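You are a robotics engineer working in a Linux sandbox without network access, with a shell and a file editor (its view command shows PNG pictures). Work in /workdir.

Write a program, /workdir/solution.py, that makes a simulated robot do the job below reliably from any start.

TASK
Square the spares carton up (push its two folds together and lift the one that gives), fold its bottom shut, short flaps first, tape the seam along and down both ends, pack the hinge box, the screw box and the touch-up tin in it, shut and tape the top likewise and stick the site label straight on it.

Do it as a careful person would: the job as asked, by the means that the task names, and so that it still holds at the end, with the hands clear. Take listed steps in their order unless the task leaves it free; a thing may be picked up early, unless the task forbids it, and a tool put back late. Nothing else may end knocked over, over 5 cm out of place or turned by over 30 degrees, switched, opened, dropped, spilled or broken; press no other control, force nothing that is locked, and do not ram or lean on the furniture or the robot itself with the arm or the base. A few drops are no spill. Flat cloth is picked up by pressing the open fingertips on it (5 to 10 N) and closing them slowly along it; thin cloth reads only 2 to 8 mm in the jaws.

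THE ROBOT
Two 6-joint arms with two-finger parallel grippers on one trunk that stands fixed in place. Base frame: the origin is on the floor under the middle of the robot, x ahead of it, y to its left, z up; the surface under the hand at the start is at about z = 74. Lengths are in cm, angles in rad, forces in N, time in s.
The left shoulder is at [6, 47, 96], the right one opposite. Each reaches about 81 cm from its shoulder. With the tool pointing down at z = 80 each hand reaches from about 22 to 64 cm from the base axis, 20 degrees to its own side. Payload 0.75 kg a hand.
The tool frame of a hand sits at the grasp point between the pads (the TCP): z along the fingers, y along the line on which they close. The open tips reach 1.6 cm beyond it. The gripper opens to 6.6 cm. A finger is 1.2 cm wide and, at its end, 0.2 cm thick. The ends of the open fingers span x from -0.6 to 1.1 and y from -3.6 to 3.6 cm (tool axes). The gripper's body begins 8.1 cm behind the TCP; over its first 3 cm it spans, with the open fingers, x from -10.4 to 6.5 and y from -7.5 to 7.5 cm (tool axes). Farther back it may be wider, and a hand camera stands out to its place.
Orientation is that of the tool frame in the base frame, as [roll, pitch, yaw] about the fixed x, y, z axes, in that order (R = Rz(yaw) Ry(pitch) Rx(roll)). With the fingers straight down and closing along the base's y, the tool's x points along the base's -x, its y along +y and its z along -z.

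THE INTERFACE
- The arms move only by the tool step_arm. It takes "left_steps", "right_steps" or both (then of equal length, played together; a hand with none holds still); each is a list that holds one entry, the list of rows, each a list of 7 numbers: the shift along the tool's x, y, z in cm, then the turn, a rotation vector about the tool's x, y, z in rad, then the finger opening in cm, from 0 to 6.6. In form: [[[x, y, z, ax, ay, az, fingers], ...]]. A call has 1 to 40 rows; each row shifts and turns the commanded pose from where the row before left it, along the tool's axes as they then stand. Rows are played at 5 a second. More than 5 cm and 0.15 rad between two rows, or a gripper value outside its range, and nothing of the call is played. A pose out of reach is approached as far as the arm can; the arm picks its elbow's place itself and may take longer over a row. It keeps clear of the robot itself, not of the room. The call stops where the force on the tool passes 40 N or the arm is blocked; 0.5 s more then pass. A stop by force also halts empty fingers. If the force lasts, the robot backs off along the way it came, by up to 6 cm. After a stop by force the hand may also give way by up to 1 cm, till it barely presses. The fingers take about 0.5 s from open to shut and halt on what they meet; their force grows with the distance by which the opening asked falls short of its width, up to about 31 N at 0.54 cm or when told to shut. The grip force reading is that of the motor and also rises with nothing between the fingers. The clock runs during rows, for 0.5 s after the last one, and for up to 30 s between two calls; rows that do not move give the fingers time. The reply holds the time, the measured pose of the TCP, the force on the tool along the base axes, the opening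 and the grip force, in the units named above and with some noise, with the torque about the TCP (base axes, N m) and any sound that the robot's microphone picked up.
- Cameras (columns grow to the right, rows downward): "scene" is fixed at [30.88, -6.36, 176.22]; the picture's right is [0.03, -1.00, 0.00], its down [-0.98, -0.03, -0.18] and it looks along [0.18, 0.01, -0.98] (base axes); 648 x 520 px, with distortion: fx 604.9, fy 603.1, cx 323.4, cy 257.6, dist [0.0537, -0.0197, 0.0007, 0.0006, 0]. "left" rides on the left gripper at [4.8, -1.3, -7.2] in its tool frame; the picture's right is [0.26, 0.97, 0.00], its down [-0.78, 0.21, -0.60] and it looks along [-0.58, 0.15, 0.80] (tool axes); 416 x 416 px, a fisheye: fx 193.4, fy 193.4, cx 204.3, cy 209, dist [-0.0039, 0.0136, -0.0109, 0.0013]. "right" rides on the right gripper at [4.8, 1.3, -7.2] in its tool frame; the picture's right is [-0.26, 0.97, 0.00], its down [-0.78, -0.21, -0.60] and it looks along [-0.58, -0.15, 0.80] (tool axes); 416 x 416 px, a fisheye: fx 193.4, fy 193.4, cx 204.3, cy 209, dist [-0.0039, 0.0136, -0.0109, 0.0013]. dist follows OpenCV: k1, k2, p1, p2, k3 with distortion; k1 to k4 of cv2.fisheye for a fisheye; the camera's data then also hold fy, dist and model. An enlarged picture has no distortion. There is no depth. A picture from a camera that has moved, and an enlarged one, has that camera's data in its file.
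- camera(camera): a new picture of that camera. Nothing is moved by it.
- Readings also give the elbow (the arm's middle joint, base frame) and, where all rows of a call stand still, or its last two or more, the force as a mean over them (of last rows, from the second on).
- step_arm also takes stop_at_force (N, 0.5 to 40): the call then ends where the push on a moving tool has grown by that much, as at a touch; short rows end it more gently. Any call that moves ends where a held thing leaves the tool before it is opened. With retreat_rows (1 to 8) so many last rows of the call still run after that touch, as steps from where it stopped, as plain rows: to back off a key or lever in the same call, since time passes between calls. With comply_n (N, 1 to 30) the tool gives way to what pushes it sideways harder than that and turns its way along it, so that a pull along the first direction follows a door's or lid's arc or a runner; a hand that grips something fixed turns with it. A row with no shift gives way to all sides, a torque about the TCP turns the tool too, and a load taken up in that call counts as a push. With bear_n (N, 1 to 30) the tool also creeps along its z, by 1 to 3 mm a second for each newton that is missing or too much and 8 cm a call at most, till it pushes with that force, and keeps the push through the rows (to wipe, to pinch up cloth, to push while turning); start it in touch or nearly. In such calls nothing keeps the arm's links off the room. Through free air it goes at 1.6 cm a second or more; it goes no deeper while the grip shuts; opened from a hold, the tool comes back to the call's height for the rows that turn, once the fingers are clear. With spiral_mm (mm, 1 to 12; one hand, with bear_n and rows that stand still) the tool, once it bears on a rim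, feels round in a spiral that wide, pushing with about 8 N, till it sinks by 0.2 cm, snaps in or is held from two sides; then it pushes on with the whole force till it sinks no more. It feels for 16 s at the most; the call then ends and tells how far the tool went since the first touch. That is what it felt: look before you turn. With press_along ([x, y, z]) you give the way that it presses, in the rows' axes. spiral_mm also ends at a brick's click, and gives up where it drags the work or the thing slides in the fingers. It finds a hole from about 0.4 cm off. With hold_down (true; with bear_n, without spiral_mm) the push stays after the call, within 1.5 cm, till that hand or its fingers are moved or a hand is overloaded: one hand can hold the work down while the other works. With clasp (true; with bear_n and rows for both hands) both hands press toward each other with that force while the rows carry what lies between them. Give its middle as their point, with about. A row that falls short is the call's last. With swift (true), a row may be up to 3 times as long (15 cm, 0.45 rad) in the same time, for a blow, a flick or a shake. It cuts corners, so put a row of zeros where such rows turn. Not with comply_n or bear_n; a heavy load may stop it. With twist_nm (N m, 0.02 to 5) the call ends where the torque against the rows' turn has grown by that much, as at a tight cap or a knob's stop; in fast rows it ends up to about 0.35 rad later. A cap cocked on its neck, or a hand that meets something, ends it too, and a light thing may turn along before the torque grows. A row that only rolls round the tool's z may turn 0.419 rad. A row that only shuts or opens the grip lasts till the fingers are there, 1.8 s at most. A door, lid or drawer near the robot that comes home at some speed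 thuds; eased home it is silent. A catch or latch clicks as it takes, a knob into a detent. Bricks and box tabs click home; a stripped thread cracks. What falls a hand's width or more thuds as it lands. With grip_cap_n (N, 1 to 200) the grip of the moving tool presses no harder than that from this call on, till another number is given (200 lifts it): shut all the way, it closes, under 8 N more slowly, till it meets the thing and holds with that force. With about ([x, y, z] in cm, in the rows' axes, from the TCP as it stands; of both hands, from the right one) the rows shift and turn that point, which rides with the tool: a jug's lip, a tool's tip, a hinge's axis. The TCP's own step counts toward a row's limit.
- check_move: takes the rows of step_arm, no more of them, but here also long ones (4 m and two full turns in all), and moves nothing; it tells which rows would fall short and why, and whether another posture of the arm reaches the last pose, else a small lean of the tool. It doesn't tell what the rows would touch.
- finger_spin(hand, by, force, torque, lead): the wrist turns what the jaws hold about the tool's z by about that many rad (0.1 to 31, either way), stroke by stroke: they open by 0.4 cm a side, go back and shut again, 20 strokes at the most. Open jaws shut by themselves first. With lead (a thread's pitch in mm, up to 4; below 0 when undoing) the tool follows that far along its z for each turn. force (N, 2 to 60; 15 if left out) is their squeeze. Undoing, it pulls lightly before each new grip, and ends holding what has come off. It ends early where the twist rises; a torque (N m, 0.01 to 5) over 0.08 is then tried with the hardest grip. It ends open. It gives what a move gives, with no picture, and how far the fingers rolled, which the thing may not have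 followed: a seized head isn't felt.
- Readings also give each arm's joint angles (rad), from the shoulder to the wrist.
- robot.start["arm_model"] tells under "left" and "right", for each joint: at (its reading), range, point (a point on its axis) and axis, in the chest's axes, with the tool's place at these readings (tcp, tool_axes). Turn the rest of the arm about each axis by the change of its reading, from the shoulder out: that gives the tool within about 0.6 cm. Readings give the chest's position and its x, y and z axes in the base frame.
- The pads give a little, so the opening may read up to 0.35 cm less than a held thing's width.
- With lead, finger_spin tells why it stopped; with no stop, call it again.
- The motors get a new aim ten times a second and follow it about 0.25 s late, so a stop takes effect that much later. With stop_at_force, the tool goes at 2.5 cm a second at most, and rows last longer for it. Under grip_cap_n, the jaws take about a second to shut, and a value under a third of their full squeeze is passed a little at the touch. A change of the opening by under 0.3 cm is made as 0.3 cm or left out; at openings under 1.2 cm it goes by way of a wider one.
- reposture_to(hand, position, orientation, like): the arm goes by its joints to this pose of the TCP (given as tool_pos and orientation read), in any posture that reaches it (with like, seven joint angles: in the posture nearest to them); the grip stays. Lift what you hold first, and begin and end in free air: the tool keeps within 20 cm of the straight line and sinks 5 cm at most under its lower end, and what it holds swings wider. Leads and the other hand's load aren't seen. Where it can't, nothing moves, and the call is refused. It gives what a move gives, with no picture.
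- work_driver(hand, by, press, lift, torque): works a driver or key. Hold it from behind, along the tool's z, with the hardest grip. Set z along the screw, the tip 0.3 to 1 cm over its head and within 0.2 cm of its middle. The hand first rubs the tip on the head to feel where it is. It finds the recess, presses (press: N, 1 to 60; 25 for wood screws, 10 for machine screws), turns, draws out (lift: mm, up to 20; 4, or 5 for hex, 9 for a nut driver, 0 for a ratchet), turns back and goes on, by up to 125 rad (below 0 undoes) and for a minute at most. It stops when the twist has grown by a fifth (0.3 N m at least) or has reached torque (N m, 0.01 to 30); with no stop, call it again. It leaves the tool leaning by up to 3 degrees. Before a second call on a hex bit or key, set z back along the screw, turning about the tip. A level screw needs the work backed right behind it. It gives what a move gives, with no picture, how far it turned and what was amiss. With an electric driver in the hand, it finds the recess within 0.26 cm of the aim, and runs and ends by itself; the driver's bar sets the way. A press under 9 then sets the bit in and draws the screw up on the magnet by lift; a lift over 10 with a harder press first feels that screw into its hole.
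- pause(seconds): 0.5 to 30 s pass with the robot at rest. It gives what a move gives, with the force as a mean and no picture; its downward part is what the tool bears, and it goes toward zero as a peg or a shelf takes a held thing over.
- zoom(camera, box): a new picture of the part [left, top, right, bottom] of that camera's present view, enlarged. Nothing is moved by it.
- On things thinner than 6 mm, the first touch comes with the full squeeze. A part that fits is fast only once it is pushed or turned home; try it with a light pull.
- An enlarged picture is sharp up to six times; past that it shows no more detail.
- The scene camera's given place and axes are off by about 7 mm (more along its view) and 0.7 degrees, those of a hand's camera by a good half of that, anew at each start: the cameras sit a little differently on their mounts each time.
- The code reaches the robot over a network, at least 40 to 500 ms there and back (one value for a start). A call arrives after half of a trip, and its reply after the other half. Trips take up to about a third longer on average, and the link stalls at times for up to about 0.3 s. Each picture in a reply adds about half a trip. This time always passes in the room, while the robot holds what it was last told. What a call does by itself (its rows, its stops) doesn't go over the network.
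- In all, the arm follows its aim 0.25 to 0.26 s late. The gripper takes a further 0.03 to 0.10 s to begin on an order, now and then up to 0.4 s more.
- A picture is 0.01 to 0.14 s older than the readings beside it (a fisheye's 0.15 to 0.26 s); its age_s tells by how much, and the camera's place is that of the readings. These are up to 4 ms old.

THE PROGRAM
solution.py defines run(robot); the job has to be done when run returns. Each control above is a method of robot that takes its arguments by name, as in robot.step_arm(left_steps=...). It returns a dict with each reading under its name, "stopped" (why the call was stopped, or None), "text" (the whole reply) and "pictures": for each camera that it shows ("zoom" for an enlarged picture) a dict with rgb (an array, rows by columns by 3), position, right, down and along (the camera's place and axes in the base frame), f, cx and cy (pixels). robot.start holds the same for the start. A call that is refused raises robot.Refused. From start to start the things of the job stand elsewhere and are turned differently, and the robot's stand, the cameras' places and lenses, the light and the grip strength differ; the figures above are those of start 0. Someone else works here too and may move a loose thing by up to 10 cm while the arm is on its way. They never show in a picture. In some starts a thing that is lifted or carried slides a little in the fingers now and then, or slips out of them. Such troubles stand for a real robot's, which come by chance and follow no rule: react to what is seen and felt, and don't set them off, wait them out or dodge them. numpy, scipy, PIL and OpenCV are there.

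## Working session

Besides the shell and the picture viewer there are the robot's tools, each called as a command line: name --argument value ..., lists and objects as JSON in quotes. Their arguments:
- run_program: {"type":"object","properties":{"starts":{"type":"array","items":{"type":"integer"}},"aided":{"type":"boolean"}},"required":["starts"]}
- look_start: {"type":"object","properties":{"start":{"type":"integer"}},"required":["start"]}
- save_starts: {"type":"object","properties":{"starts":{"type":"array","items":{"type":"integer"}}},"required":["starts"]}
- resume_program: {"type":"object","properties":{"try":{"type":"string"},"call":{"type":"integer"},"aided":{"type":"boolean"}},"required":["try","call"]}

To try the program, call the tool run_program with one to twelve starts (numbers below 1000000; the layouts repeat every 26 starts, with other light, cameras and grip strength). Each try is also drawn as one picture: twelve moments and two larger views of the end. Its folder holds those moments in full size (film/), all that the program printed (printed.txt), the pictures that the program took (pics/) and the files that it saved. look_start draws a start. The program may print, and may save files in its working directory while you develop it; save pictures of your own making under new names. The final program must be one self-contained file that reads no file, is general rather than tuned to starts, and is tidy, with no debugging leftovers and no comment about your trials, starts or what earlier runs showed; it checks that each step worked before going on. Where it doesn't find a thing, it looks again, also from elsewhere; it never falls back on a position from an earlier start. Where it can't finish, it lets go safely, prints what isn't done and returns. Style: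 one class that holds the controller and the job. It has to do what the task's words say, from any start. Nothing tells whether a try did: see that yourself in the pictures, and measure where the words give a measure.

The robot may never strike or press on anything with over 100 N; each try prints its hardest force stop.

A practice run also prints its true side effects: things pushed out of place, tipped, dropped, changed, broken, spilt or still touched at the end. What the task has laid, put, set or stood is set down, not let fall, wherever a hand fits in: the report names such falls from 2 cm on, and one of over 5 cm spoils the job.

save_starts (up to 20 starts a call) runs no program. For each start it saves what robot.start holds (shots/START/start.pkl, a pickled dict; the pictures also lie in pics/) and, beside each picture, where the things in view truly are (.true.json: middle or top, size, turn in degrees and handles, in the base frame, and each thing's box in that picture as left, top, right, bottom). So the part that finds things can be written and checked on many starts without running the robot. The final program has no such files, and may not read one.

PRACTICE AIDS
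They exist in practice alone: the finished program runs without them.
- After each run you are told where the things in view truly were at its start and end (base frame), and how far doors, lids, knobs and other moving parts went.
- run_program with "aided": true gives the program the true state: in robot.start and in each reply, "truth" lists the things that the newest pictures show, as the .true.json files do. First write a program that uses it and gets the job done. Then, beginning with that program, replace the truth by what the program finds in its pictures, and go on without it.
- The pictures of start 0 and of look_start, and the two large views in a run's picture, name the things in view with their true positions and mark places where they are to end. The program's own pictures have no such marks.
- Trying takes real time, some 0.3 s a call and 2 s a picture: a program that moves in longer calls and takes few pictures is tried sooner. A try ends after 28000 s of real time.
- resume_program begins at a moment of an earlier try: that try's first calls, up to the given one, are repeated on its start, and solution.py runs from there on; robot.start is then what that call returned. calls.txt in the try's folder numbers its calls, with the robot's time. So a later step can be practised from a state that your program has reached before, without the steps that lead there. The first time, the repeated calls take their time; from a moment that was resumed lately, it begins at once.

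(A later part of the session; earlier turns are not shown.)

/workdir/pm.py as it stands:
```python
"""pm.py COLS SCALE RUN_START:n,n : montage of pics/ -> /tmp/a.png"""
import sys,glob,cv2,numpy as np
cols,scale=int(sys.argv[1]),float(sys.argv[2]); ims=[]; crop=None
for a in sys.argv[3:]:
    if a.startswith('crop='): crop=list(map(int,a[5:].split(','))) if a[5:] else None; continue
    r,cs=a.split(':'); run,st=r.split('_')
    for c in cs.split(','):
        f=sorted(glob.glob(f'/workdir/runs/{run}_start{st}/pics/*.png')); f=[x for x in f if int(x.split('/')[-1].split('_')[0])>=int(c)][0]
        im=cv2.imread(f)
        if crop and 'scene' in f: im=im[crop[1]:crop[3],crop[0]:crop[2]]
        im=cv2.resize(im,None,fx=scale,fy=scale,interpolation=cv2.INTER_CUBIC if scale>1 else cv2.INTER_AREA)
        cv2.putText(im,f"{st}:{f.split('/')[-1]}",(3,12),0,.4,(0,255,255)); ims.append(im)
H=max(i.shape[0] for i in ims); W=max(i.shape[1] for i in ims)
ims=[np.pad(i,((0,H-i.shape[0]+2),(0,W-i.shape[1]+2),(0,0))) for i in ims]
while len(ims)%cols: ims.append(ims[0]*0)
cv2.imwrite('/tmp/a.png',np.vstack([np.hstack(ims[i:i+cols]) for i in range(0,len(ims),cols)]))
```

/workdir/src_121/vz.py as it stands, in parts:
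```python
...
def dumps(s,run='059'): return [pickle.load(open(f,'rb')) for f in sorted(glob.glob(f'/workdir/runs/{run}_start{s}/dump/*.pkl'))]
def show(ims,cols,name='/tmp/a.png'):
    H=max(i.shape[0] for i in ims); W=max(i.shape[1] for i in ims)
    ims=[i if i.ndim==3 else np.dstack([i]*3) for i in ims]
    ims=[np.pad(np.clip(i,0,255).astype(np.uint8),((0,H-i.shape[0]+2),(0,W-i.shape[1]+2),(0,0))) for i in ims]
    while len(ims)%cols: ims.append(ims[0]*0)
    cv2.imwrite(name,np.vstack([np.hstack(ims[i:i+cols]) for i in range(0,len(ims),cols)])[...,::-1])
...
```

```bash
cd /workdir; cat > ends.py <<'EOF'
"""ends.py RUN : end of each try (film camera), cropped round the carton -> /tmp/a.png"""
import sys,glob,cv2,numpy as np
ims=[]
for d in sorted(glob.glob(f'/workdir/runs/{sys.argv[1]}_start*')):
    im=cv2.imread(sorted(glob.glob(d+'/film/*.png'))[-1]); F=cv2.imread(d+'/film.png')[600:,:640].astype(int)
    hsv=cv2.cvtColor(im,cv2.COLOR_BGR2HSV)
    prev=cv2.imread(sorted(glob.glob(d+'/film/*.png'))[0])
    m=((hsv[...,0]>8)&(hsv[...,0]<22)&(hsv[...,1]>90)&(hsv[...,2]>60)).astype(np.uint8); m=cv2.morphologyEx(m,cv2.MORPH_CLOSE,np.ones((15,15)))
    n,l,st,c=cv2.connectedComponentsWithStats(m); H,W=m.shape
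    k=max(range(1,n),key=lambda k:min(st[k,4],9000)-30*np.hypot(*(c[k]-[W/2,H/2])))
    x,y=np.clip(c[k].astype(int),(100,100),(W-100,H-100)); o=cv2.resize(im[y-100:y+100,x-100:x+100],None,fx=1.7,fy=1.7,interpolation=cv2.INTER_CUBIC)
    o=np.clip(255*(o/255.)**.75,0,255).astype(np.uint8); cv2.putText(o,d.split('start')[1],(3,14),0,.5,(0,255,255)); ims.append(o)
while len(ims)%4: ims.append(0*ims[0])
cv2.imwrite('/tmp/a.png',np.vstack([np.hstack(ims[i:i+4]) for i in range(0,len(ims),4)]))
EOF
python3 ends.py 122; cat runs/122_start6042/calls.txt | sed -n 225,280p | cut -c1-200
```

```text
225 453.2 s step_arm
226 454.7 s step_arm
227 457.7 s step_arm
228 459.2 s step_arm
229 462.2 s step_arm
230 463.4 s step_arm
231 464.6 s step_arm
232 465.8 s step_arm
233 467.0 s step_arm
234 468.3 s step_arm
235 474.7 s step_arm
236 475.9 s step_arm
237 476.9 s step_arm
238 477.9 s step_arm
239 479.1 s step_arm
240 481.2 s step_arm
241 484.8 s step_arm
242 488.5 s step_arm
243 491.1 s step_arm
244 492.1 s step_arm
245 492.2 s camera
246 492.4 s camera
247 498.1 s step_arm
248 499.6 s reposture_to
249 507.4 s step_arm
250 511.6 s step_arm
251 512.4 s step_arm
252 513.9 s step_arm
253 515.3 s step_arm
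254 519.7 s step_arm
255 526.3 s step_arm
256 526.4 s camera
257 526.5 s camera
258 530.7 s step_arm
259 537.2 s step_arm
260 537.3 s camera
261 537.4 s camera
262 537.5 s camera
263 539.3 s step_arm
264 540.7 s step_arm
265 543.9 s step_arm
266 545.1 s step_arm
267 545.9 s step_arm
268 550.9 s step_arm
269 556.2 s step_arm
270 556.2 s camera
271 556.4 s camera
272 560.1 s step_arm
273 560.2 s camera
274 560.3 s camera
275 562.7 s step_arm
276 563.7 s step_arm
277 565.5 s step_arm
278 568.7 s step_arm
279 568.8 s camera
280 568.9 s camera
```

View /tmp/a.png

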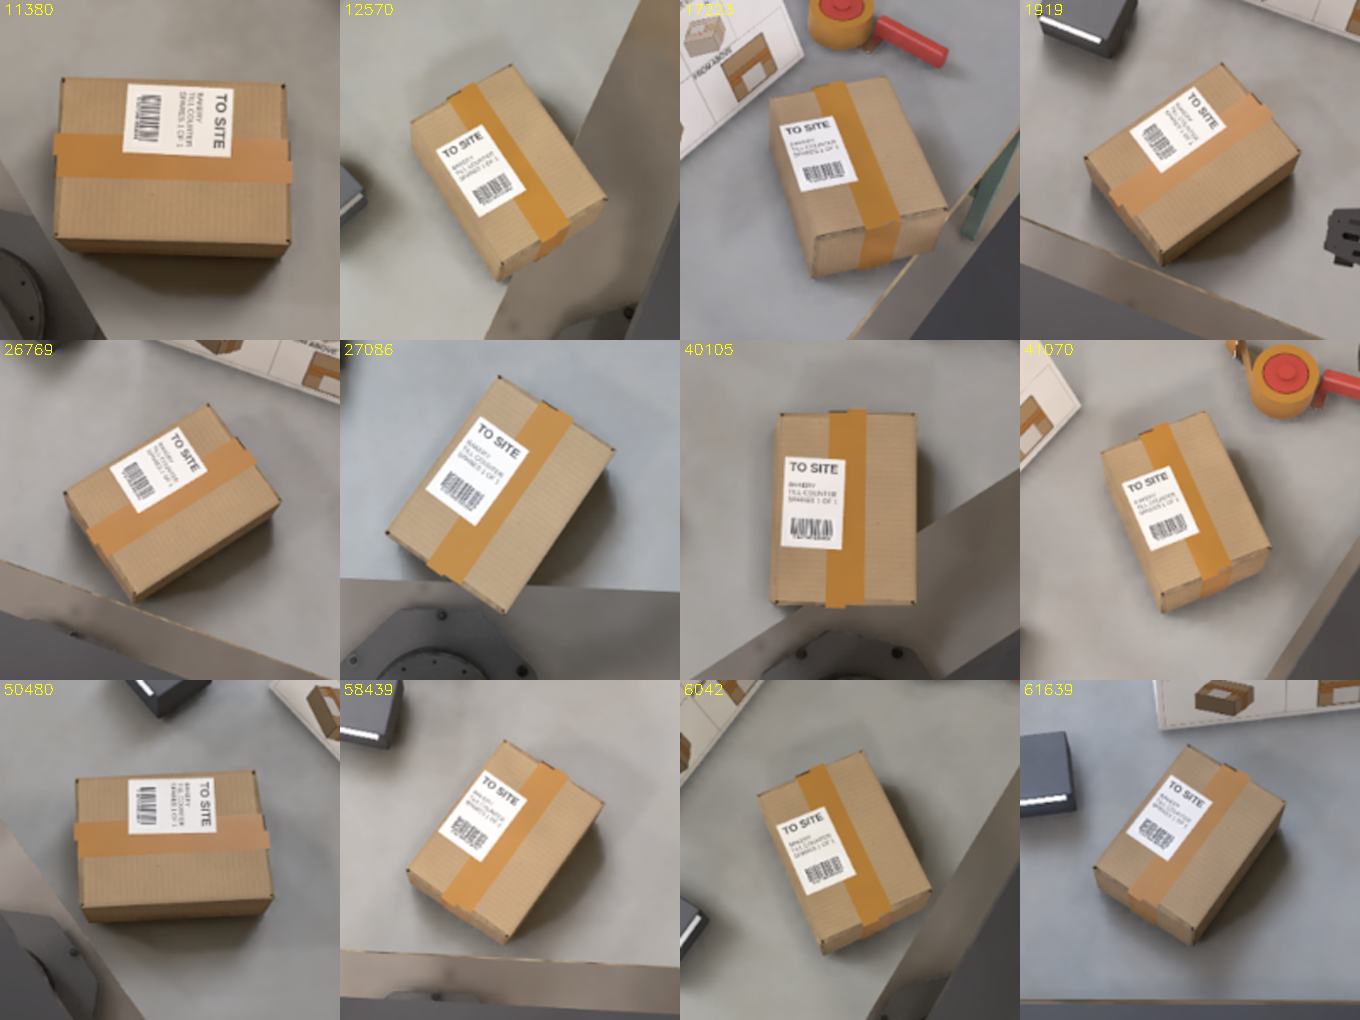

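```bash
cd /workdir; ls; find . -name "*zoom*.png" | head -20; find . -iname "*leaf*" | head
```

```text
bl.py
c.sh
cl.py
cx.py
dev
dm.py
ends.py
final_122.py
last.sh
layouts.pkl
lv.py
mont.py
pics
pk.py
pm.py
runs
shots
sn.py
solution.py
src
src_097
src_099
src_104
src_110
src_115
src_121
start0
sum.sh
sv.py
tl.sh
tp.py
tr.py
tt.sh
wd.py
./runs/114_start130/pics/437_zoom.png
```

```bash
cd /workdir; ls pics dev | head -60
```

```text
dev:
base.py
calib.py
calib2.py
dev.py
dry.py
e1.py
e10.py
e11.py
e12.py
e13.py
e14.py
e15.py
e16.py
e17.py
e18.py
e19.py
e2.py
e20.py
e21.py
e22.py
e23.py
e24.py
e25.py
e26.py
e27.py
e28.py
e29.py
e3.py
e30.py
e31.py
e32.py
e33.py
e34.py
e35.py
e36.py
e37.py
e38.py
e39.py
e4.py
e40.py
e41.py
e42.py
e43.py
e44.py
e5.py
e6.py
e7.py
e8.py
e9.py
kin.py
layouts.py
lib.py
mk.py
plan.py
stiff.py
t1.py
t2.py
t2lib.py
viz.py
```

View /workdir/runs/114_start130/pics/437_zoom.png

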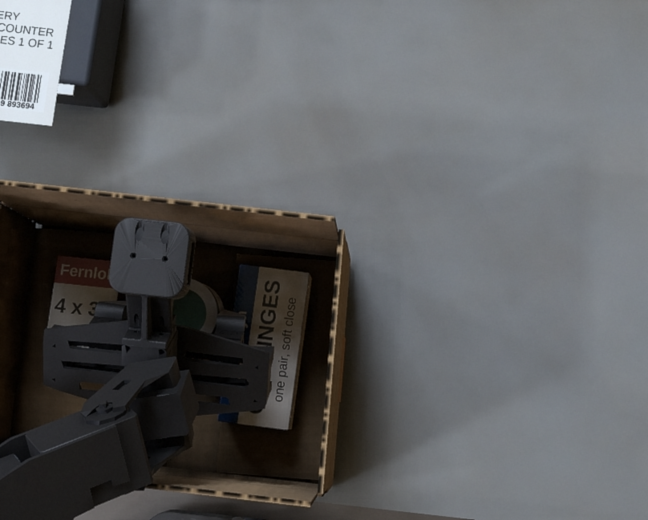

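```bash
cd /workdir; python3 -c "
import cv2,glob
im=cv2.imread(sorted(glob.glob('runs/122_start17223/film/*.png'))[-1]); print(im.shape)
cv2.imwrite('/tmp/a.png',cv2.resize(im[:260,:330],None,fx=4,fy=4,interpolation=cv2.INTER_CUBIC))"
```

```text
(400, 640, 3)
```

View /tmp/a.png

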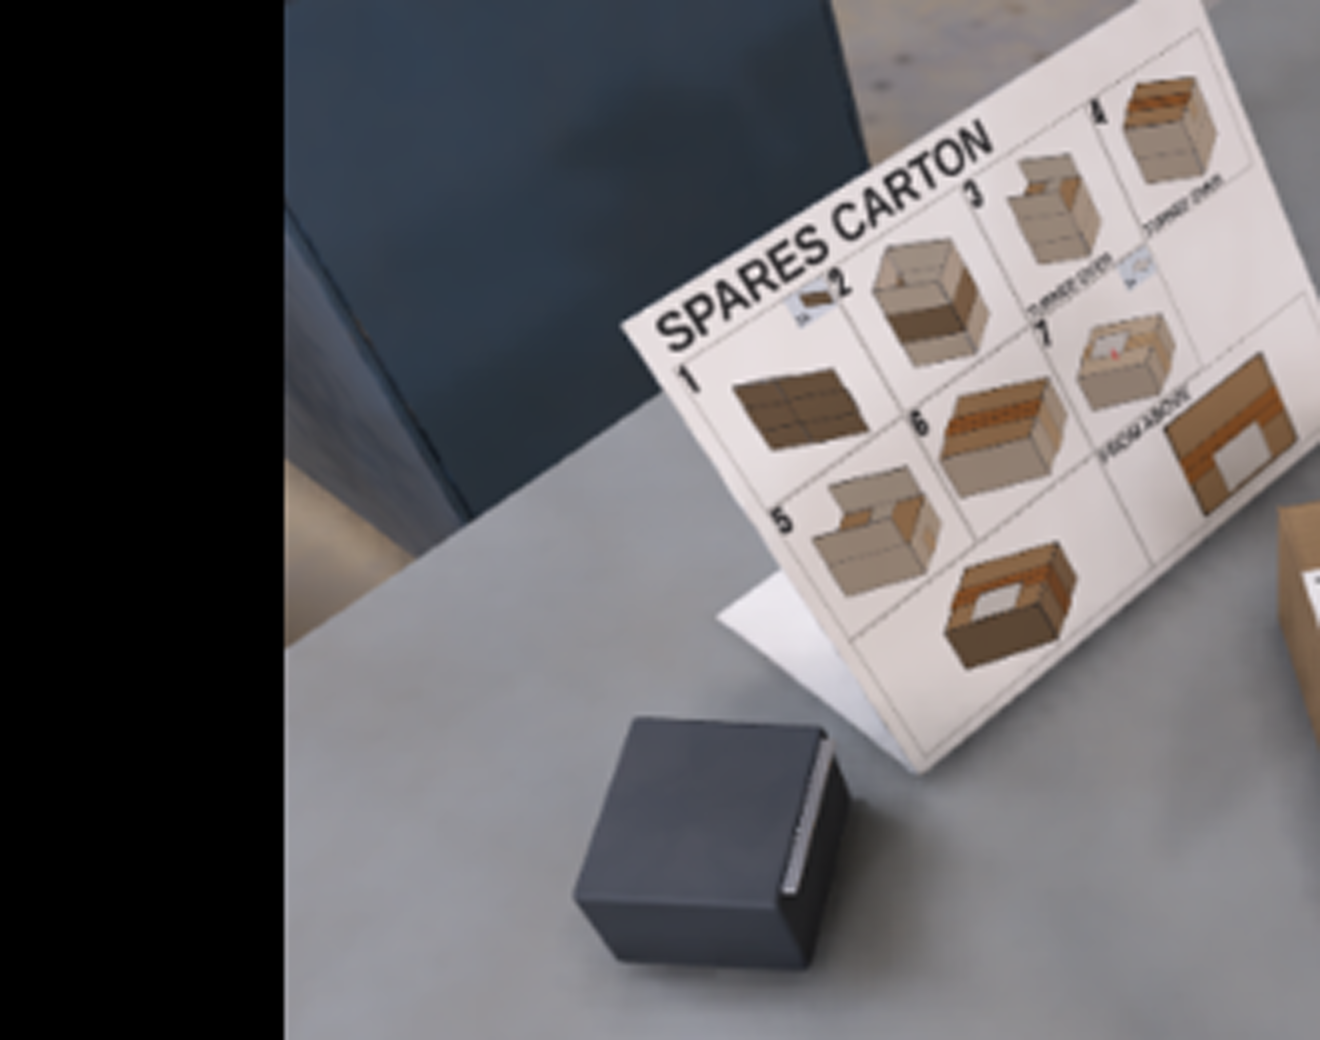

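```bash
cd /workdir; python3 pm.py 5 0.65 122_6042:275,287,291,292,301,304,310,316,317,331,335,336,347,351,365,379,500,511,514,522,525,528,543,546,547
```

```text
(no output)
```

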